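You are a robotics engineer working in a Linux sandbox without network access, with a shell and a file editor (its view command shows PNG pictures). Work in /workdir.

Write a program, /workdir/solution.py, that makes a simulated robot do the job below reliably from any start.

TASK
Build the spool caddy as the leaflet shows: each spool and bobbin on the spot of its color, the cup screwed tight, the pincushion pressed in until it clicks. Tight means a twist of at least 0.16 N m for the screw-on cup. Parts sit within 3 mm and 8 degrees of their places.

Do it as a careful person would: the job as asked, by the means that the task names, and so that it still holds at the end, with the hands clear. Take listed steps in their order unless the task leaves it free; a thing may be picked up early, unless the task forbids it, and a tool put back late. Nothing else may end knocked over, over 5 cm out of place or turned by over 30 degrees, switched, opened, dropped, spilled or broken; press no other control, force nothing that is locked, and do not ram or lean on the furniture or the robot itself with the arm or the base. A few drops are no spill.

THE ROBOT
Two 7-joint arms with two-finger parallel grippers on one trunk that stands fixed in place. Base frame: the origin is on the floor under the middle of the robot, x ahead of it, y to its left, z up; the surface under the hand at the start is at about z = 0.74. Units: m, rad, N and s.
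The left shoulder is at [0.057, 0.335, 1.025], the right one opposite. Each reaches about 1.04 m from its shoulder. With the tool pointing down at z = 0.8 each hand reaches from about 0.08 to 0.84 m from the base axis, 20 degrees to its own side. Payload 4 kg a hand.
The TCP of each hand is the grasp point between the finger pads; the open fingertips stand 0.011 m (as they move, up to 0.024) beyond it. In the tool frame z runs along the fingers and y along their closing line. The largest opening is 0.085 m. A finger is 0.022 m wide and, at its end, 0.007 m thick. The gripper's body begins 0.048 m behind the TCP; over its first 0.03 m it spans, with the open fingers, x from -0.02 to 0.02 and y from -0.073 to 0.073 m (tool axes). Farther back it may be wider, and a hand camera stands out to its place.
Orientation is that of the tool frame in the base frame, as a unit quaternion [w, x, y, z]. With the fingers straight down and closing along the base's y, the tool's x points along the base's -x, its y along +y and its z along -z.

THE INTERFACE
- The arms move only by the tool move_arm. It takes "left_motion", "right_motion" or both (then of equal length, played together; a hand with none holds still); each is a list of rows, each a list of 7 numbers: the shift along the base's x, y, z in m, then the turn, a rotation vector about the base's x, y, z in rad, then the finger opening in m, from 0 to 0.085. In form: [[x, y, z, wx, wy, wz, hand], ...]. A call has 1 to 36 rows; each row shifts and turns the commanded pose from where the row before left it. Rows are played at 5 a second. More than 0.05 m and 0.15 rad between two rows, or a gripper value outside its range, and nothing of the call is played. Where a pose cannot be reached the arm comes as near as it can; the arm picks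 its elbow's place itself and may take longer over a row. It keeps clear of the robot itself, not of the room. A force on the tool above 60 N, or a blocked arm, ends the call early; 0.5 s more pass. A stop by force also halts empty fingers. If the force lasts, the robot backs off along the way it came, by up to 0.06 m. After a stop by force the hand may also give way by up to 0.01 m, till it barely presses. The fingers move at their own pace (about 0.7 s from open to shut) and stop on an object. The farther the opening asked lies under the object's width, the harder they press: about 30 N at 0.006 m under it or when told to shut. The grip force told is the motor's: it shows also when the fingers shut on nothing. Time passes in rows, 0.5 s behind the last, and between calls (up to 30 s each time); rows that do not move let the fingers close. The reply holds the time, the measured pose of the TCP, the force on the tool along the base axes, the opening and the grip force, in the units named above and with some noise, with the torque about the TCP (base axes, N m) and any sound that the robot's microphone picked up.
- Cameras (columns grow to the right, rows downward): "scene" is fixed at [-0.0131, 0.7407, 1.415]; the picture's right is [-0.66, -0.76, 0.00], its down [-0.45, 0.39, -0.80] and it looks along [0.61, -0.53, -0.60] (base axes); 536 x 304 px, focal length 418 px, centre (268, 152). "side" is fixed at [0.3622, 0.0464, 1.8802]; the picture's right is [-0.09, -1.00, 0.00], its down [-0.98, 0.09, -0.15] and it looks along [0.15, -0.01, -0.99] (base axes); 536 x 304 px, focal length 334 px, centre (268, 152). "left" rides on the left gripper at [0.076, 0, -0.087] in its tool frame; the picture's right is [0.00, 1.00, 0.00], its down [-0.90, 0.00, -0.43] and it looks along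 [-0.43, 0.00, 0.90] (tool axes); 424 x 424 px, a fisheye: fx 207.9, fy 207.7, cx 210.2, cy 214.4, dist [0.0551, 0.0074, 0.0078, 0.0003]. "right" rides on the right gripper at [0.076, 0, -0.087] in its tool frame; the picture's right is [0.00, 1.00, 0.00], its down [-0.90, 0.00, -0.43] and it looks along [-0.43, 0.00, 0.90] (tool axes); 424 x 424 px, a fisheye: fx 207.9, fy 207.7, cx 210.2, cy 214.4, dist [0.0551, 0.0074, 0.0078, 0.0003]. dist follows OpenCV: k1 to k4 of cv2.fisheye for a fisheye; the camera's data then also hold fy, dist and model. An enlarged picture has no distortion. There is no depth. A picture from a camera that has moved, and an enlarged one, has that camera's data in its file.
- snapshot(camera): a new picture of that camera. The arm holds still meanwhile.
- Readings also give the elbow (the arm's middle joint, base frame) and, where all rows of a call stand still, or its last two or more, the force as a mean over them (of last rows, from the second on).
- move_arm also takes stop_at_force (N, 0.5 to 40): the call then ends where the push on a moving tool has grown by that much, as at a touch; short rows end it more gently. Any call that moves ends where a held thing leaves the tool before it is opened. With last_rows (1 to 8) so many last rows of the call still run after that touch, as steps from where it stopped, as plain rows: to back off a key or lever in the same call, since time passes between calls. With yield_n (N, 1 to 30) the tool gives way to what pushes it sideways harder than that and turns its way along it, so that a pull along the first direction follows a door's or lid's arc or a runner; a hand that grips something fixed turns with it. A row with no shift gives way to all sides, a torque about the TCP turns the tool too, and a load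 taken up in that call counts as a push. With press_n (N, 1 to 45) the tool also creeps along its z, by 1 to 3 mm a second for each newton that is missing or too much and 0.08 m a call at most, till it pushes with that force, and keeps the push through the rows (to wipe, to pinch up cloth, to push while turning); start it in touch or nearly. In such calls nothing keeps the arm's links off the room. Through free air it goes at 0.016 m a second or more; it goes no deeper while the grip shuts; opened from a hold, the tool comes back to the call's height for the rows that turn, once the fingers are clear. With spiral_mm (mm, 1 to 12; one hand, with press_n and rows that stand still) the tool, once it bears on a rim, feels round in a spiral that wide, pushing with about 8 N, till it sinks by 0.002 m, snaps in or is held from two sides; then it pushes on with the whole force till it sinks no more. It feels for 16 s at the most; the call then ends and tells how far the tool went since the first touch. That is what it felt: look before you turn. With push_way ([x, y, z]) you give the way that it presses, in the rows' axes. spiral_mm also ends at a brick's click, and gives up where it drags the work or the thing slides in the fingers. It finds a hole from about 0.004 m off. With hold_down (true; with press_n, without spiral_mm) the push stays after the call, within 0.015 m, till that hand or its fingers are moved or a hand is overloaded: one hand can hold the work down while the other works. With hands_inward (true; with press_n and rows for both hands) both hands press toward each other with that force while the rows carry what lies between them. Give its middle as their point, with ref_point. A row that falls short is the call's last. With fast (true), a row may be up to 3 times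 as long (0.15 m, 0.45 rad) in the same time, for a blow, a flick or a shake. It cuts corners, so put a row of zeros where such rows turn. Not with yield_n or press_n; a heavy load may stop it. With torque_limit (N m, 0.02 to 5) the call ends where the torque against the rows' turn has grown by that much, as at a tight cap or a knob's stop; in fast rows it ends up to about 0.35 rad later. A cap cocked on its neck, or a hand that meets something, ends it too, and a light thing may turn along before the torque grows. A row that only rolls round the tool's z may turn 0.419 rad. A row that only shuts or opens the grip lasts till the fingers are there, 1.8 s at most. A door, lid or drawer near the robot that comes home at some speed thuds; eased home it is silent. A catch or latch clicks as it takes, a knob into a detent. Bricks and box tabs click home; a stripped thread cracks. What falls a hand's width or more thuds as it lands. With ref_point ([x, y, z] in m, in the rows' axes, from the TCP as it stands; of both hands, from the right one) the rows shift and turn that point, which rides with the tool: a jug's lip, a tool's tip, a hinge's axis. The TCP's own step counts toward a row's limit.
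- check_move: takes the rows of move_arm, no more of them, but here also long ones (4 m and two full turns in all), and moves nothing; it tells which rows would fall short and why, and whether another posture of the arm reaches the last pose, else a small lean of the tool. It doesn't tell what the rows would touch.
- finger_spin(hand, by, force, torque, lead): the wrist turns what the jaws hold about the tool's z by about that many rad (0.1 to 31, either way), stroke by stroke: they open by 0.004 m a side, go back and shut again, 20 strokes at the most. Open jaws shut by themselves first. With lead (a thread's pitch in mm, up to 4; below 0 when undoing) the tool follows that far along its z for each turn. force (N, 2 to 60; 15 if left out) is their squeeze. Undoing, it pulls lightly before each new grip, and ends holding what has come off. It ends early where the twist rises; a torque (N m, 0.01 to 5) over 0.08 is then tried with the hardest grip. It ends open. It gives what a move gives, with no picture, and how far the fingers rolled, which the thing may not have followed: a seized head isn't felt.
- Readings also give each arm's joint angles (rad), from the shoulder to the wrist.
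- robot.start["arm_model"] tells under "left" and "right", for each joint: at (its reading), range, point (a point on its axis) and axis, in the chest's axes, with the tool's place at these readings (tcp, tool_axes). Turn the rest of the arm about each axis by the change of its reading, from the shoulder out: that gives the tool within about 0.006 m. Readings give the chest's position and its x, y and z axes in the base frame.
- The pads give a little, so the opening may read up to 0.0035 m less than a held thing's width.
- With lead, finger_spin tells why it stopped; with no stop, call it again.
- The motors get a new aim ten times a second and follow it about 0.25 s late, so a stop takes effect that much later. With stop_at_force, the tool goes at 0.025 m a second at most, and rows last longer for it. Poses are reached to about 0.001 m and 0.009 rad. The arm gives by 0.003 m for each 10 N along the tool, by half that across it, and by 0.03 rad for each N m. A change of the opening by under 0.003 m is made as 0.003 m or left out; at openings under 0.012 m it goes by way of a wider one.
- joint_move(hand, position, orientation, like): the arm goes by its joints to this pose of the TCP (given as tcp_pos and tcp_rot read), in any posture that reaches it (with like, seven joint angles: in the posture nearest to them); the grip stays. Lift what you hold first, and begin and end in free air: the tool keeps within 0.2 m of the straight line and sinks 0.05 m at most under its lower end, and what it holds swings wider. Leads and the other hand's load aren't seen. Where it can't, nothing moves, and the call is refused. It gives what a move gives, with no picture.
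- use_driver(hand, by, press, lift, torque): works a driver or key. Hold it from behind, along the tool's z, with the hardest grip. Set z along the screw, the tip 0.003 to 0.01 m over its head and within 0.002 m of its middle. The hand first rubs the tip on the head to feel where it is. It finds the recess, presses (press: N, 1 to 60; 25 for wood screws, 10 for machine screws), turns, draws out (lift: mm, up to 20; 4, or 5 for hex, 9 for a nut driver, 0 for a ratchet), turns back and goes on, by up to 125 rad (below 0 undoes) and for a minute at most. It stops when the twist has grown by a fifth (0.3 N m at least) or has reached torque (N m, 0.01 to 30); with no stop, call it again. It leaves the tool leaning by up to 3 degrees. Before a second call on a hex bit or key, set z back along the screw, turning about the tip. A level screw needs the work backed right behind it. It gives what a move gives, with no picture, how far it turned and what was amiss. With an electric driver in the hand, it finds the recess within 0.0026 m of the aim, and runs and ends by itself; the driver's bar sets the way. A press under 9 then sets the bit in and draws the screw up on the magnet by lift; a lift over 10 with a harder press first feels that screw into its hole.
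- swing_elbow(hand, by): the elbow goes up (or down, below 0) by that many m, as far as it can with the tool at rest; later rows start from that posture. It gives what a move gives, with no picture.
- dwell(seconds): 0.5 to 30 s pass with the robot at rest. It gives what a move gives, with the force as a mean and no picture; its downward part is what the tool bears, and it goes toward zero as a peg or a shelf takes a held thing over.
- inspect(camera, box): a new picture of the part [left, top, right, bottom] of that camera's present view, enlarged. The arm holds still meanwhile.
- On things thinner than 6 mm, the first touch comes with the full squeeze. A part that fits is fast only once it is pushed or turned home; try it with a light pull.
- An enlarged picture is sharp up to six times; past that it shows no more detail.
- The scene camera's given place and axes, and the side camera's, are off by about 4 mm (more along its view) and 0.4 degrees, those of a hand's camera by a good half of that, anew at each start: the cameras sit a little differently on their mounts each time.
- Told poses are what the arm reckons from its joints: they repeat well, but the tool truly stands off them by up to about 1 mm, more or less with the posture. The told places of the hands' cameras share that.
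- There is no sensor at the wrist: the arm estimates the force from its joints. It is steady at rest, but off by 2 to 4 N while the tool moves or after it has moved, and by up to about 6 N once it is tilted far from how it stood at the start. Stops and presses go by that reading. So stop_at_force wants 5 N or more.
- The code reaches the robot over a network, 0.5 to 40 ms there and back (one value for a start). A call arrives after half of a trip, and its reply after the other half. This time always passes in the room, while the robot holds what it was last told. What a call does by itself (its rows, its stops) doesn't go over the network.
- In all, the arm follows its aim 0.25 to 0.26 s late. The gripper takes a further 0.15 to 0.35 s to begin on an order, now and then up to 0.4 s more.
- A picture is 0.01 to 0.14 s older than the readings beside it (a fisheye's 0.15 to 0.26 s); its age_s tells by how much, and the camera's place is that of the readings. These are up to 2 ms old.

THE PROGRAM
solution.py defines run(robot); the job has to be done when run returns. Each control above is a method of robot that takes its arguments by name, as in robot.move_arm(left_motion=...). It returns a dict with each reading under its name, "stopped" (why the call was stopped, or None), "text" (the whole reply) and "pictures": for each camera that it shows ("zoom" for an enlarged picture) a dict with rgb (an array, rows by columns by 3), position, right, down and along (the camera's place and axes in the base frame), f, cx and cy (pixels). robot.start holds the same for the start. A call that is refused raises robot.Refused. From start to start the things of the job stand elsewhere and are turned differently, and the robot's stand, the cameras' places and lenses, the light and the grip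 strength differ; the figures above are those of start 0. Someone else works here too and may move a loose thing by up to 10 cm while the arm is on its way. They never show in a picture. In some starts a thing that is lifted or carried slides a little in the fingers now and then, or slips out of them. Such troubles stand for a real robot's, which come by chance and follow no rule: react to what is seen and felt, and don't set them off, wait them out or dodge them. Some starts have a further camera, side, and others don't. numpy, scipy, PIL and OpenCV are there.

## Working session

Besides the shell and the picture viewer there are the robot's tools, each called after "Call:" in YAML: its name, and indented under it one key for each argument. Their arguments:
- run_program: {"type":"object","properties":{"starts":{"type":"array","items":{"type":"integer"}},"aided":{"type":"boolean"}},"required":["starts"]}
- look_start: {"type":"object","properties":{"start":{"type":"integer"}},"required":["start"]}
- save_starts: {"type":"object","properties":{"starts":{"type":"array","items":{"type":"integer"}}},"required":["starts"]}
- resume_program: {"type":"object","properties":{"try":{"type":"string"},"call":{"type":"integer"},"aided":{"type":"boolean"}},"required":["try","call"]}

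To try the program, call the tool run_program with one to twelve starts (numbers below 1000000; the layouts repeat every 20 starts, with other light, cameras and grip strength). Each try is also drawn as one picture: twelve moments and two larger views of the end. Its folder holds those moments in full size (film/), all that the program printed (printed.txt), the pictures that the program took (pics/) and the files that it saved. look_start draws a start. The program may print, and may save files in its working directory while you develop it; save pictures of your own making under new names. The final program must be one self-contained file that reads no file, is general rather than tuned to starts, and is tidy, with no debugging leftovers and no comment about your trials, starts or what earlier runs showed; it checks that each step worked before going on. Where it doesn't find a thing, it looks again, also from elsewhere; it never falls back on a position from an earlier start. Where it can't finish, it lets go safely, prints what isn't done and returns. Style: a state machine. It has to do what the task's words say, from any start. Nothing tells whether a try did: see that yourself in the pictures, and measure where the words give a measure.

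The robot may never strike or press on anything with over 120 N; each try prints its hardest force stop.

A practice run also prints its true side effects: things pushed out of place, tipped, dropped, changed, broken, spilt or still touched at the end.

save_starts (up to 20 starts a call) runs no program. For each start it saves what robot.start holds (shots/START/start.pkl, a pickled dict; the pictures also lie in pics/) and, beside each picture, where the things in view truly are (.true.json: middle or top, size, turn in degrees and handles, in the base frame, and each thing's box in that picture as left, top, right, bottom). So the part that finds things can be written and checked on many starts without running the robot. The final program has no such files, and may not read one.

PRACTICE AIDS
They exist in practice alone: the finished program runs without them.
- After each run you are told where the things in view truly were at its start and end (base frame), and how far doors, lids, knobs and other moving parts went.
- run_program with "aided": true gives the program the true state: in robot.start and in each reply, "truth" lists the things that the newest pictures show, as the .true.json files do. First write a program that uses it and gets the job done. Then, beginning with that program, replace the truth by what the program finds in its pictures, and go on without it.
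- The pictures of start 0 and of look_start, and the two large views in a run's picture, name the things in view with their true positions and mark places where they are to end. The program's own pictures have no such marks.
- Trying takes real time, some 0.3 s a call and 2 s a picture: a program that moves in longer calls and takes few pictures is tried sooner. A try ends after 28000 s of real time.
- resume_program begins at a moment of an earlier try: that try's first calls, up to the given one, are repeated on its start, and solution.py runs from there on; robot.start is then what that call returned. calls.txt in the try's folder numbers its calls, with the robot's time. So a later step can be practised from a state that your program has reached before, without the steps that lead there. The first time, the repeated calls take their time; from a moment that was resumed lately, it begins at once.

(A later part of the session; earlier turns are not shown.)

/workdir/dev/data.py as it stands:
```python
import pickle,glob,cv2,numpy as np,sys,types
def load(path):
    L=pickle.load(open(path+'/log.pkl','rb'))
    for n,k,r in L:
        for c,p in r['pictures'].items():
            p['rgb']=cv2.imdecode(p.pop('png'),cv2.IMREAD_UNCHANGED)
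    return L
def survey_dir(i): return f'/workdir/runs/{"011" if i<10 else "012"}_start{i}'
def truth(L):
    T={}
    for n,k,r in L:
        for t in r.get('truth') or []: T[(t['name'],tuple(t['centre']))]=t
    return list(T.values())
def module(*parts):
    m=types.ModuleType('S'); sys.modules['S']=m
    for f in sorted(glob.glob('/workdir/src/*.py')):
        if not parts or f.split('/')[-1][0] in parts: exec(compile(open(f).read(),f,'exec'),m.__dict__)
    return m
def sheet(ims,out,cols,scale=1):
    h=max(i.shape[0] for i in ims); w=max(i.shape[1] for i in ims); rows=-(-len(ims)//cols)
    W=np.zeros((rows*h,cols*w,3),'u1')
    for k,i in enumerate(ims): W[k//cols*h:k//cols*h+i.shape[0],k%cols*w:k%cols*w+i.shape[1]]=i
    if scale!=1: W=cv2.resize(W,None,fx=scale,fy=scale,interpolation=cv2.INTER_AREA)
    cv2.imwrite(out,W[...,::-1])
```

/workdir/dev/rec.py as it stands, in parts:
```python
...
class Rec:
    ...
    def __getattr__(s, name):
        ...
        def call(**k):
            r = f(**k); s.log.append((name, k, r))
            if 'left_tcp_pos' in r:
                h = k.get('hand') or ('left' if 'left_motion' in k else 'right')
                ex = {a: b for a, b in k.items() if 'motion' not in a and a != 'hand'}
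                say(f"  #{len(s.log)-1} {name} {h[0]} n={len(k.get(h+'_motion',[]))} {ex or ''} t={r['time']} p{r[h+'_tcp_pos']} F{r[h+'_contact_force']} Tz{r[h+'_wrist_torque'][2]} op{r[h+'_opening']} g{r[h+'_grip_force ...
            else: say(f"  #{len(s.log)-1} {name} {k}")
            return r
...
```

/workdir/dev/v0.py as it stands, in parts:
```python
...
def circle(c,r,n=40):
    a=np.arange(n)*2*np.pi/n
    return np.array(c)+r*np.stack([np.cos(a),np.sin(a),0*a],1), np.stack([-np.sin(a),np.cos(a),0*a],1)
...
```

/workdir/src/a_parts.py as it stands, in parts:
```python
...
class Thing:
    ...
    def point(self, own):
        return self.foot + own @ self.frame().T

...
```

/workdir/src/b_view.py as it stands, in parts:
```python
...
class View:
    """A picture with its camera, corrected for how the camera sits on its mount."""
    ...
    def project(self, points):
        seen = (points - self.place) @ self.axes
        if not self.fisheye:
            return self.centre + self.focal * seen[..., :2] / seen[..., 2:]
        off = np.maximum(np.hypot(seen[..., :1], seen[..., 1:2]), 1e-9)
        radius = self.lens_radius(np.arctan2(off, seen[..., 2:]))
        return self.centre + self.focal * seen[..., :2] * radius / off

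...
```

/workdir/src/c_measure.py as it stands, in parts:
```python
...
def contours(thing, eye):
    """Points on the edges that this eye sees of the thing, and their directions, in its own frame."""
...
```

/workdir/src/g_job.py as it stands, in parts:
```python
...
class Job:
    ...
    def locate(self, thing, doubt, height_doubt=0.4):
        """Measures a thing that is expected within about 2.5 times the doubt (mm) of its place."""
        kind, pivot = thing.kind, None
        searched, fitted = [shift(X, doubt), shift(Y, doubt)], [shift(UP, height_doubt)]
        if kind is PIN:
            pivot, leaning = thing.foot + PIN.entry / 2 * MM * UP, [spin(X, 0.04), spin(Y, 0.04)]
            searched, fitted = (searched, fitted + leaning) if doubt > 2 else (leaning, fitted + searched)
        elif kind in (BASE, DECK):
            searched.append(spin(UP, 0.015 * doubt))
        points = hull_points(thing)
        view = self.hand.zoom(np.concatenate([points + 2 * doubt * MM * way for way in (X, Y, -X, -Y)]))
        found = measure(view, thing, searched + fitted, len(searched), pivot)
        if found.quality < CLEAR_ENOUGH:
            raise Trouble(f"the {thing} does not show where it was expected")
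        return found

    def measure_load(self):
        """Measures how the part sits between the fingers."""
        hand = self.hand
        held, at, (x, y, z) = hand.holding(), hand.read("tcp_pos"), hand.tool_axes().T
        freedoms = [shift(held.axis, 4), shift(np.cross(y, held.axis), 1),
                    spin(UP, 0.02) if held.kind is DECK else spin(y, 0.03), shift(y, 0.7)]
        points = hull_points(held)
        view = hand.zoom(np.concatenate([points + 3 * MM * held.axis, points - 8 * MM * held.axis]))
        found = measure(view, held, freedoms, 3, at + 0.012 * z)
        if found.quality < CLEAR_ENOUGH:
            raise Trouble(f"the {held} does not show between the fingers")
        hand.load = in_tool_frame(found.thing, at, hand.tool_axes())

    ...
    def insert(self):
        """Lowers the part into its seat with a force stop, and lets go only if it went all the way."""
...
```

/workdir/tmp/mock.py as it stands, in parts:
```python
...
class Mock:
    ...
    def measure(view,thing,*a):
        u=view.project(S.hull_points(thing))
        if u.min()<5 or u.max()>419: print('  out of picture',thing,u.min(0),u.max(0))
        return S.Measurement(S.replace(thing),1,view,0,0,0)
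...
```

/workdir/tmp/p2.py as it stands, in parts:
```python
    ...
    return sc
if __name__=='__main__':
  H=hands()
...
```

```bash
cd /workdir; cat > dev/lg.sh <<'E'
#!/bin/sh
# compact log: lg.sh run from to
sed -n "${2:-1},${3:-\$}p" /workdir/runs/$1/log.txt | grep -v "inspect\|snapshot" | sed -E 's/ q\[[^]]*\]//; s/move_arm //; s/stopped in row ([0-9]+) \([a-z]+ hand\): /STOP\1 /; s/the force on the tool changed.*/force/; s/; the commanded pose is now.*//; s/stop_at_force/saf/' | cut -c1-170
E
chmod +x dev/lg.sh; grep -h "    M \|    R \|!!" runs/015_start0/log.txt | cut -c1-130 | head -130
```

```text
    M base q=1.00 d=[-0.3, -4.7, 1.5] at=[0.6533, 0.0987, 0.7415] ax=[0.0, 0.0] dyaw=-0.018
    M base q=0.99 d=[-0.4, -3.8, 1.4] at=[0.6531, 0.0997, 0.7414] ax=[0.0, 0.0] dyaw=-0.019
    M base q=1.00 d=[-1.3, -4.0, 0.9] at=[0.6523, 0.0994, 0.7409] ax=[0.0, 0.0] dyaw=-0.019
    M base q=1.00 d=[-1.2, 0.4, -2.4] at=[0.6515, 0.0998, 0.7376] ax=[0.0, 0.0] dyaw=-0.001
    M base q=0.98 d=[-0.3, -0.6, -2.2] at=[0.6524, 0.0988, 0.7378] ax=[0.0, 0.0] dyaw=-0.003
    M base q=1.00 d=[1.0, 0.9, -2.3] at=[0.6537, 0.1003, 0.7377] ax=[0.0, 0.0] dyaw=-0.003
    M pin q=0.74 d=[-3.2, -1.2, -0.1] at=[0.6053, 0.2373, 0.7459] ax=[-0.001, 0.002] dyaw=0.000
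    M pin q=0.66 d=[0.1, 0.6, -1.2] at=[0.5762, 0.1128, 0.8166] ax=[0.0, -0.002] dyaw=0.000
    M hole q=1.00 d=[0.2, -0.5, -0.2] at=[0.584, 0.099, 0.7618] ax=[0.0, 0.0] dyaw=0.000
    R pin dz=[ 0.60320763  0.56372566 -0.8979576 ]
    M pin q=0.81 d=[0.0, 0.8, 0.0] at=[0.584, 0.0998, 0.748] ax=[0.012, -0.01] dyaw=-0.000
    M pin q=0.76 d=[-3.0, -1.0, -0.1] at=[0.6054, 0.2735, 0.7459] ax=[-0.004, 0.004] dyaw=0.000
    M pin q=0.68 d=[0.2, 0.7, -1.0] at=[0.6251, 0.0485, 0.8167] ax=[0.003, -0.003] dyaw=-0.000
    M hole q=1.00 d=[0.2, 0.0, -0.2] at=[0.6321, 0.0339, 0.7618] ax=[0.0, 0.0] dyaw=0.000
    R pin dz=[-0.07632224  0.01528693 -1.30095053]
    M pin q=0.82 d=[-0.3, 0.1, -0.9] at=[0.6318, 0.034, 0.7471] ax=[-0.002, -0.004] dyaw=0.000
    M pin q=0.69 d=[-3.7, -1.2, -0.1] at=[0.6047, 0.3094, 0.7459] ax=[0.002, 0.002] dyaw=-0.000
    M pin q=0.74 d=[-0.1, 0.4, -1.7] at=[0.5753, 0.0728, 0.8398] ax=[0.0, 0.001] dyaw=0.000
    M hole q=1.00 d=[-0.2, 0.3, -0.2] at=[0.7087, 0.0596, 0.7618] ax=[0.0, 0.0] dyaw=0.000
    R pin dz=[-0.1051831  -0.06519041 -1.65651165]
    M pin q=0.86 d=[-0.1, 0.1, -1.3] at=[0.7086, 0.0597, 0.7467] ax=[0.001, -0.004] dyaw=-0.000
    M pin q=0.65 d=[-3.8, -0.6, -0.1] at=[0.6047, 0.3459, 0.7459] ax=[0.001, -0.004] dyaw=-0.000
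    M pin q=0.69 d=[-0.1, 0.4, -1.2] at=[0.5765, 0.1716, 0.8166] ax=[-0.001, 0.001] dyaw=-0.000
    M hole q=1.00 d=[-0.3, 0.3, -0.2] at=[0.7079, 0.1408, 0.7618] ax=[0.0, 0.0] dyaw=0.000
    R pin dz=[ 0.27858595 -0.00502867 -1.30112577]
    M pin q=0.81 d=[-0.5, -0.0, -1.2] at=[0.7074, 0.1408, 0.7468] ax=[0.01, -0.002] dyaw=-0.000
    M pin q=0.77 d=[-0.6, -0.6, -0.1] at=[0.6079, 0.3819, 0.7459] ax=[-0.041, 0.004] dyaw=0.000
    M pin q=0.71 d=[-0.7, 0.5, -0.3] at=[0.6159, 0.1697, 0.8181] ax=[0.003, -0.002] dyaw=0.000
    M hole q=1.00 d=[-0.1, -0.1, -0.2] at=[0.6308, 0.1653, 0.7618] ax=[0.0, 0.0] dyaw=0.000
    R pin dz=[ 0.18999181 -0.20912222 -0.39171806]
    M pin q=0.79 d=[-0.9, 0.1, -0.7] at=[0.6299, 0.1654, 0.7473] ax=[0.058, -0.014] dyaw=-0.000
!! approach (red spool): the red spool is no longer where it was
    M red spool q=0.94 d=[0.4, 0.0, 0.4] at=[0.6974, 0.2827, 0.7404] ax=[0.0, 0.0] dyaw=0.000
    M red spool q=0.90 d=[-0.6, 0.5, -0.2] at=[0.573, 0.089, 0.8395] ax=[0.004, 0.006] dyaw=-0.000
    M pin q=0.89 d=[0.3, -0.1, -0.1] at=[0.5839, 0.0995, 0.7479] ax=[0.005, 0.004] dyaw=-0.000
    R red spool dz=[ 0.04216143  0.33957433 -0.41319269]
    M red spool q=0.88 d=[0.0, -0.2, 0.6] at=[0.5836, 0.0994, 0.7626] ax=[0.0, 0.0] dyaw=0.000
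    M yellow spool q=0.98 d=[-0.4, -0.9, 0.4] at=[0.6808, 0.2308, 0.7404] ax=[0.0, 0.0] dyaw=0.000
    M yellow spool q=0.88 d=[0.1, 0.2, -0.1] at=[0.6219, 0.0462, 0.8392] ax=[0.005, -0.004] dyaw=-0.000
    M pin q=0.76 d=[-0.2, 0.3, -0.1] at=[0.6313, 0.0347, 0.7479] ax=[0.018, -0.021] dyaw=-0.000
    R yellow spool dz=[ 0.60806111 -0.40540284 -0.10786723]
    M yellow spool q=0.86 d=[0.5, -0.5, 0.6] at=[0.632, 0.034, 0.7626] ax=[0.0, 0.0] dyaw=0.000
    M green spool q=0.96 d=[-2.1, -0.7, 0.5] at=[0.4602, 0.3143, 0.7405] ax=[0.0, 0.0] dyaw=0.000
    M green spool q=0.84 d=[-0.6, 0.8, -2.5] at=[0.7111, 0.0462, 0.837] ax=[0.001, 0.008] dyaw=0.000
    M pin q=0.75 d=[-0.0, 0.3, -0.2] at=[0.7083, 0.0602, 0.7478] ax=[0.003, -0.01] dyaw=-0.000
    R green spool dz=[ 0.59592433 -0.24478021 -0.98711508]
    M green spool q=0.92 d=[0.0, 0.2, 0.1] at=[0.7083, 0.06, 0.7621] ax=[0.0, 0.0] dyaw=0.000
    M blue spool q=0.91 d=[-0.3, 0.7, 0.4] at=[0.771, 0.243, 0.7404] ax=[0.0, 0.0] dyaw=0.000
    M blue spool q=0.87 d=[0.2, -0.3, -0.2] at=[0.6703, 0.2535, 0.8392] ax=[0.003, -0.002] dyaw=-0.000
    M pin q=0.80 d=[-0.0, -0.0, -0.1] at=[0.7078, 0.1407, 0.7479] ax=[0.001, 0.004] dyaw=-0.000
    R blue spool dz=[ 0.34247515 -0.10053134 -0.25594425]
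    M blue spool q=0.86 d=[0.4, 0.1, 1.3] at=[0.7083, 0.1409, 0.7633] ax=[0.0, 0.0] dyaw=0.000
    M purple spool q=0.96 d=[-0.1, -0.0, 0.4] at=[0.5581, 0.4477, 0.7404] ax=[0.0, 0.0] dyaw=0.000
    M purple spool q=0.89 d=[-0.4, 0.3, -0.3] at=[0.6156, 0.1692, 0.8393] ax=[0.01, 0.002] dyaw=-0.000
    M pin q=0.75 d=[-0.3, -0.2, -0.1] at=[0.6304, 0.1651, 0.7479] ax=[0.004, -0.003] dyaw=-0.000
    R purple spool dz=[ 0.19363457 -0.00127141 -0.1348421 ]
    M purple spool q=0.88 d=[0.9, 0.2, 0.5] at=[0.6317, 0.1655, 0.7625] ax=[0.0, 0.0] dyaw=0.000
    M column q=0.66 d=[0.1, -2.1, -0.6] at=[0.6528, -0.0426, 0.7394] ax=[0.0, 0.0] dyaw=0.000
    M column q=0.61 d=[0.6, -0.7, 1.0] at=[0.6132, 0.2128, 0.9181] ax=[0.014, -0.021] dyaw=-0.000
    M rod q=0.92 d=[0.7, 0.1, -0.0] at=[0.6531, 0.1001, 0.74] ax=[0.0, 0.0] dyaw=0.000
    R column dz=[ 0.4769959  -1.99241701  1.02870591]
    M column q=0.73 d=[-0.6, -0.8, -1.9] at=[0.6525, 0.0993, 0.7601] ax=[0.0, 0.0] dyaw=0.000
    M deck q=0.88 d=[0.3, -2.9, -1.0] at=[0.7123, -0.2107, 0.739] ax=[0.0, 0.0] dyaw=0.013
    M deck q=0.76 d=[-0.6, 0.2, -2.2] at=[0.5622, 0.0956, 0.9148] ax=[-0.0, 0.002] dyaw=-0.009
    M rod q=0.94 d=[-0.1, -0.4, -0.1] at=[0.653, 0.0997, 0.7399] ax=[0.0, 0.0] dyaw=0.000
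    R deck dz=[-0.11651393  0.35016595 -0.63287666]
    M deck q=0.95 d=[0.2, 0.7, -2.0] at=[0.6532, 0.1004, 0.845] ax=[0.0, 0.0] dyaw=-0.003
    M red bobbin q=0.94 d=[-0.5, -1.4, -0.3] at=[0.719, -0.0472, 0.7397] ax=[0.0, 0.0] dyaw=0.000
    M red bobbin q=0.89 d=[-1.0, -0.2, -1.8] at=[0.5624, 0.0347, 0.9208] ax=[0.009, 0.005] dyaw=0.000
    M deck q=0.95 d=[-0.5, 0.5, -0.9] at=[0.6525, 0.1002, 0.8461] ax=[0.0, 0.0] dyaw=-0.000
    R red bobbin dz=[ 0.74088777  0.08438176 -1.9422149 ]
    M red bobbin q=0.96 d=[1.4, 0.2, -0.9] at=[0.6256, 0.0799, 0.8521] ax=[0.0, 0.0] dyaw=0.000
    M yellow bobbin q=0.85 d=[-1.4, -2.8, -0.3] at=[0.4608, -0.1933, 0.7397] ax=[0.0, 0.0] dyaw=0.000
    M yellow bobbin q=0.90 d=[0.3, 0.4, -1.6] at=[0.5981, 0.1859, 0.9215] ax=[0.006, -0.008] dyaw=-0.000
    M deck q=0.90 d=[0.7, -0.3, -1.4] at=[0.6532, 0.1, 0.8456] ax=[0.0, 0.0] dyaw=-0.008
    R yellow bobbin dz=[-0.14767412 -0.33483    -1.676522  ]
    M yellow bobbin q=0.96 d=[-0.6, -0.4, -0.9] at=[0.6632, 0.0662, 0.8521] ax=[0.0, 0.0] dyaw=0.000
    M green bobbin q=0.90 d=[-1.2, -1.7, -0.3] at=[0.776, -0.0497, 0.7397] ax=[0.0, 0.0] dyaw=0.000
    M green bobbin q=0.88 d=[0.1, 0.3, -1.8] at=[0.5552, 0.0751, 0.9216] ax=[0.0, -0.004] dyaw=0.000
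    M deck q=0.86 d=[0.4, -0.0, -1.0] at=[0.6537, 0.0999, 0.846] ax=[0.0, 0.0] dyaw=-0.013
    R green bobbin dz=[-0.2289833   0.71343863 -1.84508328]
    M green bobbin q=0.93 d=[-0.1, 0.9, -0.8] at=[0.6885, 0.1001, 0.8522] ax=[0.0, 0.0] dyaw=0.000
    M blue bobbin q=0.98 d=[-0.7, -1.5, -0.2] at=[0.6453, -0.3008, 0.7398] ax=[0.0, 0.0] dyaw=0.000
    M blue bobbin q=0.89 d=[-0.1, 0.3, -2.1] at=[0.6425, 0.0011, 0.9206] ax=[-0.005, -0.005] dyaw=-0.000
    M deck q=0.86 d=[-0.3, 0.4, -1.0] at=[0.6533, 0.1003, 0.846] ax=[0.0, 0.0] dyaw=0.008
    R blue bobbin dz=[-0.50660862  0.14089556 -1.99354117]
    M blue bobbin q=0.97 d=[-0.6, -0.2, -0.8] at=[0.664, 0.1333, 0.8522] ax=[0.0, 0.0] dyaw=0.000
    M purple bobbin q=0.89 d=[0.5, -0.7, -0.2] at=[0.8085, -0.177, 0.7398] ax=[0.0, 0.0] dyaw=0.000
    M purple bobbin q=0.89 d=[0.6, 0.1, -1.4] at=[0.5824, 0.1328, 0.9213] ax=[-0.007, 0.006] dyaw=0.000
    M deck q=0.75 d=[0.7, -0.2, -0.6] at=[0.6541, 0.1001, 0.8464] ax=[0.0, 0.0] dyaw=0.007
    R purple bobbin dz=[-0.39796854  0.13770237 -1.51347821]
    M purple bobbin q=0.91 d=[-0.0, -0.1, -1.1] at=[0.6259, 0.1208, 0.8519] ax=[0.0, 0.0] dyaw=0.000
    M cup q=0.51 d=[-0.4, -3.1, -0.2] at=[0.5684, -0.2356, 0.7398] ax=[0.0, 0.0] dyaw=0.000
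    M cup q=0.68 d=[-0.3, 0.8, -1.9] at=[0.591, 0.2039, 0.945] ax=[0.014, -0.016] dyaw=-0.000
    M rod q=0.95 d=[-0.2, 0.4, -0.1] at=[0.6528, 0.1001, 0.7399] ax=[0.0, 0.0] dyaw=0.000
    R cup dz=[0.13558745 0.37415948 8.07795422]
    M cup q=0.70 d=[0.9, -1.2, -1.8] at=[0.6537, 0.0988, 0.8847] ax=[0.0, 0.0] dyaw=0.000
    M cup q=0.65 d=[0.9, -1.0, -0.2] at=[0.6536, 0.0991, 0.8863] ax=[0.0, 0.0] dyaw=0.000
    M cup q=0.66 d=[-0.0, -0.7, 1.8] at=[0.6528, 0.0994, 0.8788] ax=[0.0, 0.0] dyaw=0.000
    M pincushion q=0.65 d=[-0.9, 1.9, 0.1] at=[0.7734, 0.4639, 0.7401] ax=[0.0, 0.0] dyaw=0.000
    M pincushion q=0.80 d=[0.2, -0.1, 1.8] at=[0.5742, 0.1891, 0.9688] ax=[0.011, -0.013] dyaw=0.000
    M cup q=0.69 d=[1.4, -1.0, 0.4] at=[0.6542, 0.099, 0.8774] ax=[0.0, 0.0] dyaw=0.000
    M pincushion q=0.80 d=[0.2, 0.1, 0.4] at=[0.5847, 0.1957, 0.9667] ax=[-0.011, 0.001] dyaw=-0.000
    M cup q=0.62 d=[0.3, -0.7, -0.1] at=[0.6545, 0.0983, 0.8769] ax=[0.0, 0.0] dyaw=0.000
    M pincushion q=0.85 d=[-0.1, -0.5, -1.2] at=[0.5969, 0.2022, 0.9657] ax=[0.006, -0.011] dyaw=0.000
    M cup q=0.69 d=[-0.3, -0.6, -0.3] at=[0.6542, 0.0976, 0.8767] ax=[0.0, 0.0] dyaw=0.000
    M pincushion q=0.85 d=[0.1, -0.0, 0.4] at=[0.573, 0.1847, 0.9668] ax=[0.003, -0.004] dyaw=0.000
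    M cup q=0.68 d=[0.3, 0.4, -0.1] at=[0.6544, 0.098, 0.8769] ax=[0.0, 0.0] dyaw=0.000
!! insert (pincushion): it does not go into its seat
    M pincushion q=0.85 d=[-0.0, 0.0, 0.3] at=[0.5762, 0.1876, 0.9669] ax=[0.006, 0.006] dyaw=0.000
    M cup q=0.55 d=[-0.2, 0.5, 0.1] at=[0.6543, 0.0985, 0.8771] ax=[0.0, 0.0] dyaw=0.000
    M pincushion q=0.88 d=[0.2, 0.1, -0.0] at=[0.5761, 0.1882, 0.967] ax=[-0.001, -0.005] dyaw=-0.000
    M cup q=0.69 d=[0.3, -0.5, -0.2] at=[0.6546, 0.098, 0.8768] ax=[0.0, 0.0] dyaw=0.000
    M pincushion q=0.88 d=[-0.1, 0.1, -0.3] at=[0.5876, 0.1962, 0.9661] ax=[-0.002, 0.007] dyaw=0.000
    M cup q=0.57 d=[-0.7, 0.1, 0.1] at=[0.6539, 0.0981, 0.8771] ax=[0.0, 0.0] dyaw=0.000
    M pincushion q=0.85 d=[-0.1, -0.2, 0.0] at=[0.5807, 0.1926, 0.9665] ax=[0.005, -0.004] dyaw=-0.000
    M cup q=0.65 d=[0.2, 0.2, 0.3] at=[0.6541, 0.0983, 0.8773] ax=[0.0, 0.0] dyaw=0.000
!! insert (pincushion): it does not go into its seat
    M pincushion q=0.85 d=[0.0, -0.0, -0.2] at=[0.5679, 0.1801, 0.9664] ax=[-0.004, 0.004] dyaw=-0.000
    M cup q=0.62 d=[0.3, 0.0, -0.0] at=[0.6544, 0.0984, 0.877] ax=[0.0, 0.0] dyaw=0.000
    M pincushion q=0.88 d=[0.2, 0.2, -0.1] at=[0.5688, 0.1811, 0.966] ax=[0.001, 0.003] dyaw=0.000
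    M cup q=0.72 d=[0.1, 0.4, 0.3] at=[0.6545, 0.0987, 0.8773] ax=[0.0, 0.0] dyaw=0.000
    M pincushion q=0.85 d=[0.1, -0.2, -0.0] at=[0.5908, 0.199, 0.9661] ax=[0.006, -0.004] dyaw=-0.000
    M cup q=0.60 d=[-0.0, -0.9, -0.1] at=[0.6545, 0.0978, 0.8769] ax=[0.0, 0.0] dyaw=0.000
    M pincushion q=0.93 d=[-0.5, 0.0, 0.9] at=[0.5939, 0.2002, 0.9669] ax=[-0.01, 0.02] dyaw=0.000
    M cup q=0.66 d=[-0.4, 0.1, -0.3] at=[0.6541, 0.0979, 0.8767] ax=[0.0, 0.0] dyaw=0.000
!! insert (pincushion): it does not go into its seat
    M pincushion q=0.88 d=[0.1, 0.1, -0.7] at=[0.5661, 0.1774, 0.9657] ax=[0.002, -0.005] dyaw=0.000
    M cup q=0.74 d=[0.2, 0.9, 0.2] at=[0.6543, 0.0988, 0.8772] ax=[0.0, 0.0] dyaw=0.000
    M pincushion q=0.88 d=[-0.0, -0.0, -0.0] at=[0.5763, 0.1888, 0.9663] ax=[-0.002, 0.007] dyaw=0.000
```

View /workdir/runs/015_start0/film.png

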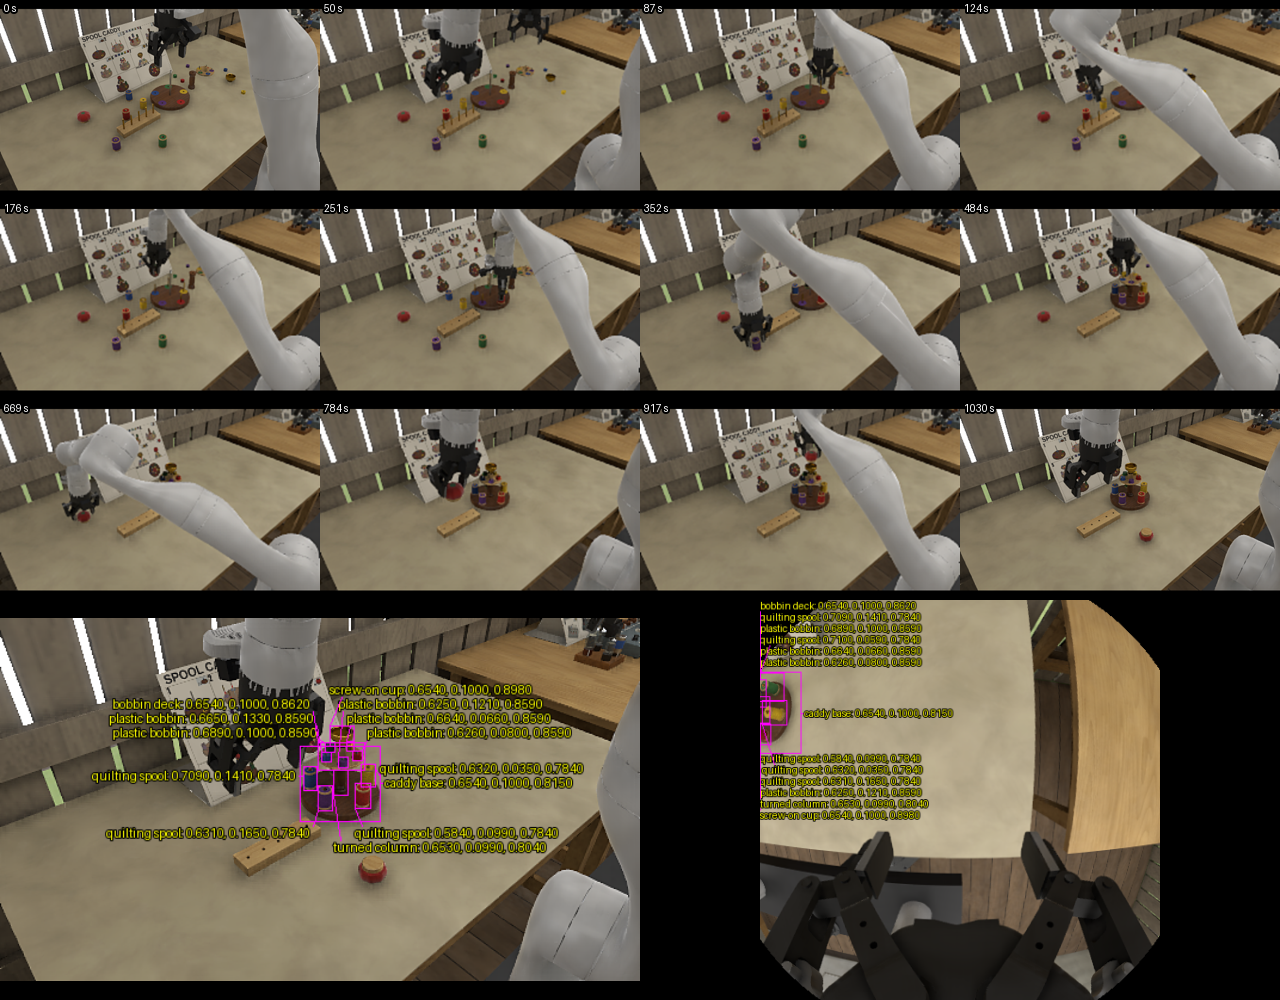

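```bash
cd /workdir && n=$(grep -n "== screw" runs/015_start0/log.txt | cut -d: -f1); dev/lg.sh 015_start0 $((n-14)) $((n+75)); echo; n=$(grep -n "!! insert" runs/015_start1/log.txt | head -1| cut -d: -f1); dev/lg.sh 015_start1 $((n-25)) $((n+55))
```

```text
    M cup q=0.68 d=[-0.3, 0.8, -1.9] at=[0.591, 0.2039, 0.945] ax=[0.014, -0.016] dyaw=-0.000
    M rod q=0.95 d=[-0.2, 0.4, -0.1] at=[0.6528, 0.1001, 0.7399] ax=[0.0, 0.0] dyaw=0.000
== insert cup left load z=0.9450
  #368 l n=6  t=602.9 p[0.6517, 0.1016, 0.9543] F[-0.1, 2.7, -1.3] Tz0.02 op0.049 g29.9  
  #369 l n=2 {'saf': 8} t=604.5 p[0.6514, 0.1018, 0.9317] F[0.0, 1.2, 0.6] Tz0.1 op0.049 g30.1  
  #370 l n=4 {'saf': 8} t=605.8 p[0.6521, 0.1018, 0.924] F[-0.2, 0.8, 0.0] Tz0.16 op0.049 g29.8  
    R cup dz=[0.13558745 0.37415948 8.07795422]
  #371 l n=1  t=607.0 p[0.6521, 0.1017, 0.9242] F[-0.2, 0.8, 0.9] Tz0.16 op0.0632 g0.1  
  #372 l n=6  t=608.7 p[0.6521, 0.101, 0.9945] F[-0.5, 1.3, 0.0] Tz0.12 op0.0632 g0.1  
== check cup left
  #373 l n=3  t=609.8 p[0.6521, 0.1012, 0.9932] F[0.0, 2.1, 0.2] Tz-0.04 op0.0632 g0.2  
    M cup q=0.70 d=[0.9, -1.2, -1.8] at=[0.6537, 0.0988, 0.8847] ax=[0.0, 0.0] dyaw=0.000
== screw cup left
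  #375 l n=8  t=612.2 p[0.6513, 0.1006, 0.9919] F[0.2, 0.8, 0.4] Tz0.18 op0.0632 g0.0  
    M cup q=0.65 d=[0.9, -1.0, -0.2] at=[0.6536, 0.0991, 0.8863] ax=[0.0, 0.0] dyaw=0.000
  #377 l n=3  t=613.4 p[0.6529, 0.0993, 0.9919] F[-0.8, 1.2, -0.7] Tz0.15 op0.0632 g0.1  
  #378 l n=3 {'saf': 8} t=616.9 p[0.6531, 0.0996, 0.9217] F[0.0, 1.5, 0.7] Tz0.14 op0.0632 g0.1  
  #379 l n=20  t=621.5 p[0.6541, 0.0983, 0.9216] F[1.1, 1.3, -0.4] Tz0.25 op0.0632 g0.0  
  #380 l n=1  t=623.1 p[0.6534, 0.0979, 0.9222] F[-1.5, 0.0, -0.6] Tz0.36 op0.049 g29.5  
  #381 l n=36 {'torque_limit': 0.25} t=630.8 p[0.6545, 0.1002, 0.9211] F[-3.2, 2.6, 0.3] Tz0.09 op0.049 g29.5  
  #382 l n=1 {'torque_limit': 0.25} t=631.5 p[0.6545, 0.1002, 0.9211] F[-3.0, 2.5, 0.2] Tz0.09 op0.049 g29.5  
  #383 l n=1  t=632.6 p[0.6546, 0.0995, 0.9215] F[-0.4, 0.9, 0.5] Tz0.0 op0.0632 g0.0  
  #384 l n=36  t=640.4 p[0.6538, 0.0982, 0.9216] F[0.5, 1.4, 0.2] Tz0.1 op0.0632 g0.1  
  #385 l n=1  t=641.1 p[0.6539, 0.0982, 0.922] F[0.4, 1.4, 0.3] Tz0.1 op0.0632 g0.1  
  #386 l n=1  t=642.7 p[0.6534, 0.0983, 0.9222] F[-2.0, 0.1, 0.4] Tz0.08 op0.049 g29.4  
  #387 l n=36 {'torque_limit': 0.25} t=647.5 p[0.6521, 0.0987, 0.9221] F[-1.5, 0.4, 0.0] Tz0.12 op0.049 g29.6 STOP11 the torque grew by the amount asked
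  #388 l n=1  t=648.7 p[0.6522, 0.0988, 0.9221] F[-0.6, 1.6, 0.2] Tz0.06 op0.0632 g0.1  
  #389 l n=12  t=651.7 p[0.6546, 0.099, 0.9203] F[0.0, 0.4, 0.3] Tz0.01 op0.0632 g0.0  
  #390 l n=1  t=653.4 p[0.6534, 0.0988, 0.9203] F[-4.0, 1.4, 1.0] Tz0.1 op0.049 g29.6  
  #391 l n=36 {'torque_limit': 0.25} t=655.3 p[0.6532, 0.0988, 0.9202] F[0.3, 1.8, 1.3] Tz0.2 op0.049 g29.9 STOP5 the torque grew by the amount asked
  #392 l n=1  t=656.5 p[0.6532, 0.0987, 0.9202] F[0.6, 1.7, 1.1] Tz0.23 op0.0632 g0.0  
  #393 l n=6  t=658.2 p[0.653, 0.0985, 0.9903] F[-0.2, 1.5, 0.6] Tz0.22 op0.0632 g0.0  
  #394 l n=3  t=659.4 p[0.653, 0.0987, 0.9898] F[-0.2, 1.5, 0.7] Tz0.21 op0.0632 g0.1  
    M cup q=0.66 d=[-0.0, -0.7, 1.8] at=[0.6528, 0.0994, 0.8788] ax=[0.0, 0.0] dyaw=0.000
== choose cup left
== approach pincushion left
  #396 l n=20  t=664.2 p[0.7738, 0.4633, 0.8459] F[-1.1, 0.3, -0.4] Tz0.17 op0.0663 g0.0  
    M pincushion q=0.65 d=[-0.9, 1.9, 0.1] at=[0.7734, 0.4639, 0.7401] ax=[0.0, 0.0] dyaw=0.000
== grip pincushion left
  #399 l n=3  t=665.4 p[0.7725, 0.4631, 0.8457] F[-1.4, 0.7, 0.3] Tz0.04 op0.0663 g0.0  
  #400 l n=3 {'saf': 8} t=669.0 p[0.7721, 0.4634, 0.7756] F[-0.9, 1.0, -0.4] Tz0.13 op0.0663 g0.0  
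  #401 l n=1  t=670.7 p[0.7723, 0.4634, 0.7759] F[-0.9, 1.2, -0.3] Tz0.14 op0.052 g29.8  
  #402 l n=6  t=672.6 p[0.7725, 0.4635, 0.8456] F[-1.5, 1.3, -0.5] Tz0.04 op0.052 g29.7  
== aim pincushion left load z=0.8097
  #403 l n=13  t=675.9 p[0.5734, 0.1898, 1.0029] F[0.2, 1.6, 0.6] Tz-0.02 op0.052 g29.8  
    M pincushion q=0.80 d=[0.2, -0.1, 1.8] at=[0.5742, 0.1891, 0.9688] ax=[0.011, -0.013] dyaw=0.000
    M cup q=0.69 d=[1.4, -1.0, 0.4] at=[0.6542, 0.099, 0.8774] ax=[0.0, 0.0] dyaw=0.000
== insert pincushion left load z=0.9688
  #407 l n=6  t=677.8 p[0.6544, 0.099, 0.9687] F[-0.3, 1.7, -0.7] Tz-0.12 op0.052 g29.7  
  #408 l n=2 {'saf': 8} t=679.5 p[0.6534, 0.0991, 0.9466] F[-1.4, 2.1, 4.4] Tz0.11 op0.052 g29.9  
  #409 l n=5 {'saf': 8} t=680.8 p[0.6532, 0.0999, 0.9459] F[-2.6, 1.5, 1.3] Tz0.36 op0.052 g29.0 STOP3 force
  #410 l n=6  t=682.5 p[0.6539, 0.0988, 1.0159] F[-2.4, 0.4, -1.9] Tz-0.07 op0.052 g29.6  
== aim pincushion left load z=0.9818
  #411 l n=6  t=684.4 p[0.5833, 0.1967, 1.0004] F[-0.5, -0.2, -0.3] Tz0.2 op0.052 g29.6  
    M pincushion q=0.80 d=[0.2, 0.1, 0.4] at=[0.5847, 0.1957, 0.9667] ax=[-0.011, 0.001] dyaw=-0.000
    M cup q=0.62 d=[0.3, -0.7, -0.1] at=[0.6545, 0.0983, 0.8769] ax=[0.0, 0.0] dyaw=0.000
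== insert pincushion left load z=0.9667
  #415 l n=6  t=686.3 p[0.6549, 0.0986, 0.9689] F[-1.1, 0.7, 0.5] Tz0.09 op0.052 g29.5  
  #416 l n=2 {'saf': 8} t=688.2 p[0.6539, 0.0988, 0.9485] F[-1.8, 1.5, 0.9] Tz0.16 op0.0517 g28.9 STOP2 force
  #417 l n=6  t=689.9 p[0.654, 0.098, 1.0189] F[-1.0, 1.1, 0.7] Tz-0.02 op0.0517 g29.2  
== aim pincushion left load z=0.9852
  #418 l n=6  t=691.8 p[0.596, 0.2038, 1.0006] F[-0.5, 0.6, 0.7] Tz0.12 op0.0517 g28.7  
    M pincushion q=0.85 d=[-0.1, -0.5, -1.2] at=[0.5969, 0.2022, 0.9657] ax=[0.006, -0.011] dyaw=0.000
    M cup q=0.69 d=[-0.3, -0.6, -0.3] at=[0.6542, 0.0976, 0.8767] ax=[0.0, 0.0] dyaw=0.000
== insert pincushion left load z=0.9657
  #422 l n=6  t=693.7 p[0.6545, 0.0977, 0.9696] F[-1.6, 0.3, -1.4] Tz0.08 op0.0517 g28.8  
  #423 l n=2 {'saf': 8} t=695.6 p[0.6547, 0.0979, 0.9491] F[-1.5, 0.4, 0.5] Tz0.27 op0.0517 g28.5 STOP2 force
  #424 l n=6  t=697.3 p[0.6548, 0.0978, 1.0199] F[-0.9, 1.8, -0.4] Tz-0.2 op0.0517 g28.3  
== aim pincushion left load z=0.9850
  #425 l n=6  t=699.4 p[0.5715, 0.1863, 1.0013] F[-1.0, 1.2, 0.2] Tz0.08 op0.0517 g28.6  
    M pincushion q=0.85 d=[0.1, -0.0, 0.4] at=[0.573, 0.1847, 0.9668] ax=[0.003, -0.004] dyaw=0.000
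    M cup q=0.68 d=[0.3, 0.4, -0.1] at=[0.6544, 0.098, 0.8769] ax=[0.0, 0.0] dyaw=0.000

  #80 l n=6  t=148.1 p[0.7262, 0.0981, 0.8941] F[0.4, 0.1, -0.4] Tz-0.02 op0.016 g0.1  
== check pin left
  #81 l n=8  t=150.3 p[0.6063, 0.091, 0.9054] F[-1.6, 0.7, 0.3] Tz-0.04 op0.016 g0.0  
    M pin q=0.73 d=[0.3, -0.2, -0.2] at=[0.7283, 0.0974, 0.7478] ax=[0.011, 0.005] dyaw=-0.000
== choose pin left
== approach pin left
  #83 l n=18  t=154.8 p[0.6963, 0.4034, 0.8878] F[-0.5, 0.9, -0.3] Tz0.04 op0.016 g0.0  
    M pin q=0.62 d=[0.9, 1.5, -0.1] at=[0.6979, 0.4044, 0.7459] ax=[-0.018, 0.013] dyaw=0.000
== grip pin left
  #86 l n=3  t=156.1 p[0.6968, 0.4053, 0.8875] F[-1.0, -0.3, -1.1] Tz0.02 op0.016 g0.1  
  #87 l n=3 {'saf': 8} t=159.7 p[0.6963, 0.4057, 0.8175] F[-0.8, 0.3, -0.3] Tz-0.13 op0.016 g0.0  
  #88 l n=1  t=161.0 p[0.6964, 0.4057, 0.8176] F[-0.8, 0.3, -0.2] Tz-0.12 op0.0059 g25.3  
  #89 l n=6  t=162.8 p[0.6961, 0.4059, 0.888] F[-0.5, 1.2, -1.0] Tz0.08 op0.0059 g25.6  
== aim pin left load z=0.8164
  #90 l n=18  t=167.0 p[0.5973, 0.2082, 0.8899] F[-1.2, -0.7, -1.4] Tz0.08 op0.0059 g25.1  
    M pin q=0.66 d=[-0.5, 0.2, -0.9] at=[0.5978, 0.2082, 0.8174] ax=[0.005, -0.001] dyaw=-0.000
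    M hole q=1.00 d=[-0.9, 0.4, -0.2] at=[0.7287, 0.1788, 0.7618] ax=[0.0, 0.0] dyaw=0.000
== insert pin left load z=0.8174
  #94 l n=8  t=169.4 p[0.728, 0.1788, 0.8556] F[-1.0, 0.4, -0.7] Tz0.05 op0.0 g22.2 STOP8 the held thing left the tool
!! insert (pin): the left arm was stopped: STOP8 the held thing left the tool
== recover pin left load z=0.7831
  #95 l n=1  t=170.6 p[0.728, 0.1788, 0.8557] F[-0.9, 0.1, -1.0] Tz0.05 op0.016 g0.0  
== survey pin left
  #96 l n=17  t=174.6 p[0.4201, 0.45, 1.0798] F[0.1, 1.0, -0.6] Tz-0.15 op0.0846 g0.0  
  #97 l n=3  t=175.7 p[0.4202, 0.4499, 1.0796] F[-0.1, 0.9, -0.6] Tz-0.16 op0.0846 g0.1  
  #99 l n=12  t=178.8 p[0.52, 0.0998, 1.0794] F[0.7, 0.2, 0.3] Tz0.02 op0.0846 g0.0  
  #101 l n=11  t=181.6 p[0.7198, 0.3799, 1.0797] F[0.0, -0.7, -0.1] Tz-0.03 op0.0846 g0.0  
  #103 l n=10  t=184.2 p[0.4204, 0.4498, 1.0798] F[-0.7, -1.1, -0.2] Tz0.12 op0.0846 g0.1  
  #104 r n=3  t=185.3 p[0.4202, -0.4506, 1.0807] F[1.1, -0.7, -0.4] Tz0.05 op0.085 g0.1  
  #106 r n=12  t=188.3 p[0.5206, -0.1001, 1.0803] F[0.8, -0.6, 2.0] Tz0.17 op0.085 g0.1  
  #108 r n=11  t=191.1 p[0.7204, -0.3803, 1.0799] F[1.1, 0.9, -0.2] Tz0.06 op0.085 g0.1  
   map [('leaflet', [0.854, 0.152]), ('base', [0.672, 0.139]), ('rack', [0.709, 0.369]), ('pin', None), ('red spool', [0.823, 0.474]), ('yellow spool', [0.541, 0.532]), (
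== choose pin right
  #110 r n=10  t=194.3 p[0.4203, -0.4502, 1.0806] F[0.0, -1.0, 0.0] Tz0.24 op0.085 g0.1  
== approach pin left
  #111 l n=11  t=197.0 p[0.6849, 0.4369, 0.8861] F[0.0, 0.0, -0.5] Tz0.08 op0.016 g0.0  
    M pin q=0.73 d=[0.8, 2.8, -0.1] at=[0.6857, 0.4396, 0.7459] ax=[-0.02, 0.003] dyaw=0.000
== grip pin left
  #114 l n=3  t=198.3 p[0.6849, 0.4392, 0.8861] F[0.6, -0.6, -0.8] Tz0.05 op0.016 g0.0  
  #115 l n=3 {'saf': 8} t=201.9 p[0.6848, 0.4397, 0.8165] F[-0.7, 0.1, 0.0] Tz0.01 op0.016 g0.0  
  #116 l n=1  t=203.0 p[0.6848, 0.4398, 0.8166] F[-0.5, 0.1, 0.3] Tz0.02 op0.0059 g25.4  
  #117 l n=6  t=204.8 p[0.6854, 0.4399, 0.8872] F[-2.1, 1.6, -0.5] Tz-0.02 op0.0 g21.0 STOP6 the held thing left the tool
!! grip (pin): the left arm was stopped: STOP6 the held thing left the tool
== recover pin left load z=0.8166
  #118 l n=1  t=205.9 p[0.6853, 0.4399, 0.8871] F[-2.0, 0.9, -0.2] Tz-0.07 op0.016 g0.0  
== survey pin left
  #119 l n=11  t=208.7 p[0.42, 0.4499, 1.08] F[-0.2, -0.5, -1.0] Tz-0.01 op0.0846 g0.1  
  #120 l n=3  t=209.8 p[0.4202, 0.4499, 1.0798] F[-0.1, -0.5, -1.1] Tz-0.01 op0.0846 g0.1  
  #122 l n=12  t=212.8 p[0.5199, 0.0996, 1.0794] F[0.7, 0.6, -1.1] Tz0.07 op0.0846 g0.0  
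  #124 l n=11  t=215.6 p[0.72, 0.3804, 1.0795] F[-0.3, -1.0, 0.6] Tz0.07 op0.0846 g0.0  
  #126 l n=10  t=218.2 p[0.4202, 0.4502, 1.0799] F[0.2, -0.7, -1.1] Tz0.0 op0.0846 g0.0  
  #127 r n=3  t=219.4 p[0.4206, -0.4501, 1.0805] F[2.5, 0.0, -1.0] Tz0.12 op0.085 g0.1  
  #129 r n=12  t=222.4 p[0.5207, -0.0996, 1.0802] F[1.7, -2.1, 1.7] Tz0.14 op0.085 g0.0  
  #131 r n=11  t=225.2 p[0.7204, -0.3805, 1.0805] F[1.7, -1.2, 0.6] Tz0.16 op0.085 g0.1  
   map [('leaflet', [0.854, 0.152]), ('base', [0.672, 0.139]), ('rack', [0.709, 0.369]), ('pin', None), ('pin', None), ('red spool', [0.823, 0.474]), ('yellow spool', [0.
== choose pin right
!! choose (pin): it is not in sight or not in reach
== recover pin right
  #133 r n=1  t=226.3 p[0.7203, -0.3803, 1.0807] F[1.7, -1.2, 0.7] Tz0.18 op0.085 g0.0  
== survey pin right
  #134 r n=10  t=229.0 p[0.4199, -0.4503, 1.0804] F[0.9, -0.9, -0.7] Tz-0.09 op0.085 g0.1  
```

```bash
cd /workdir && cat > dev/ov.py <<'E'
# overlays of logged measurements: ov.py kinds runs... 
import sys,pickle; sys.path.insert(0,'/workdir/dev')
from data import *
S=module(); np.set_printoptions(precision=2,suppress=True,linewidth=200)
KINDS={k.name:k for k in vars(S).values() if isinstance(k,S.Kind)}
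def thing(d): return S.Thing(KINDS[d[0]],d[1],d[2],d[3],d[4])
def meas(run):
    run='/workdir/runs/'+run; L=pickle.load(open(run+'/log.pkl','rb')); out=[]
    for m in pickle.load(open(run+'/meas.pkl','rb')):
        p=dict(L[m['call']][2]['pictures']['zoom']); p['rgb']=cv2.imdecode(p['png'],cv2.IMREAD_UNCHANGED)
        m['view']=S.View(p,m['mount']); m['run']=run[-12:]; m['reading']=[r for n,k,r in L[:m['call']] if 'left_tcp_pos' in r][-1]; out.append(m)
    return out
def draw(v,things,text='',size=600):
    im=cv2.resize(v.rgb,(size,size),interpolation=cv2.INTER_CUBIC)
    for t,c in zip(things,[(0,255,0),(255,0,255)]):
        for u in (v.project(t.point(S.contours(t,v.place)[0]))+0.5)*size/v.rgb.shape[0]-0.5: cv2.circle(im,tuple((u*16).astype(int)),14,c,-1,cv2.LINE_AA,4)
    cv2.putText(im,text,(4,16),0,0.5,(255,255,0),1); return im
def again(m): return S.measure(m['view'],thing(m['guess']),m['freedoms'],m['searched'],m['pivot'])
if __name__=='__main__':
    ims=[]
    for run in sys.argv[3:]:
        ms=[m for m in meas(run) if m['guess'][0] in sys.argv[1].split(',')][:int(sys.argv[2])]
        for m in ms:
            r=again(m); ims.append(draw(m['view'],[r.thing],f"{m['run']} #{m['call']} {m['state']} q{r.quality:.2f} {(r.thing.foot-m['guess'][2])*1000}",480))
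    sheet(ims,'/workdir/tmp/a.png',4)
E
python3 dev/ov.py cup,column 8 015_start0 015_start2
```

```text
(no output)
```

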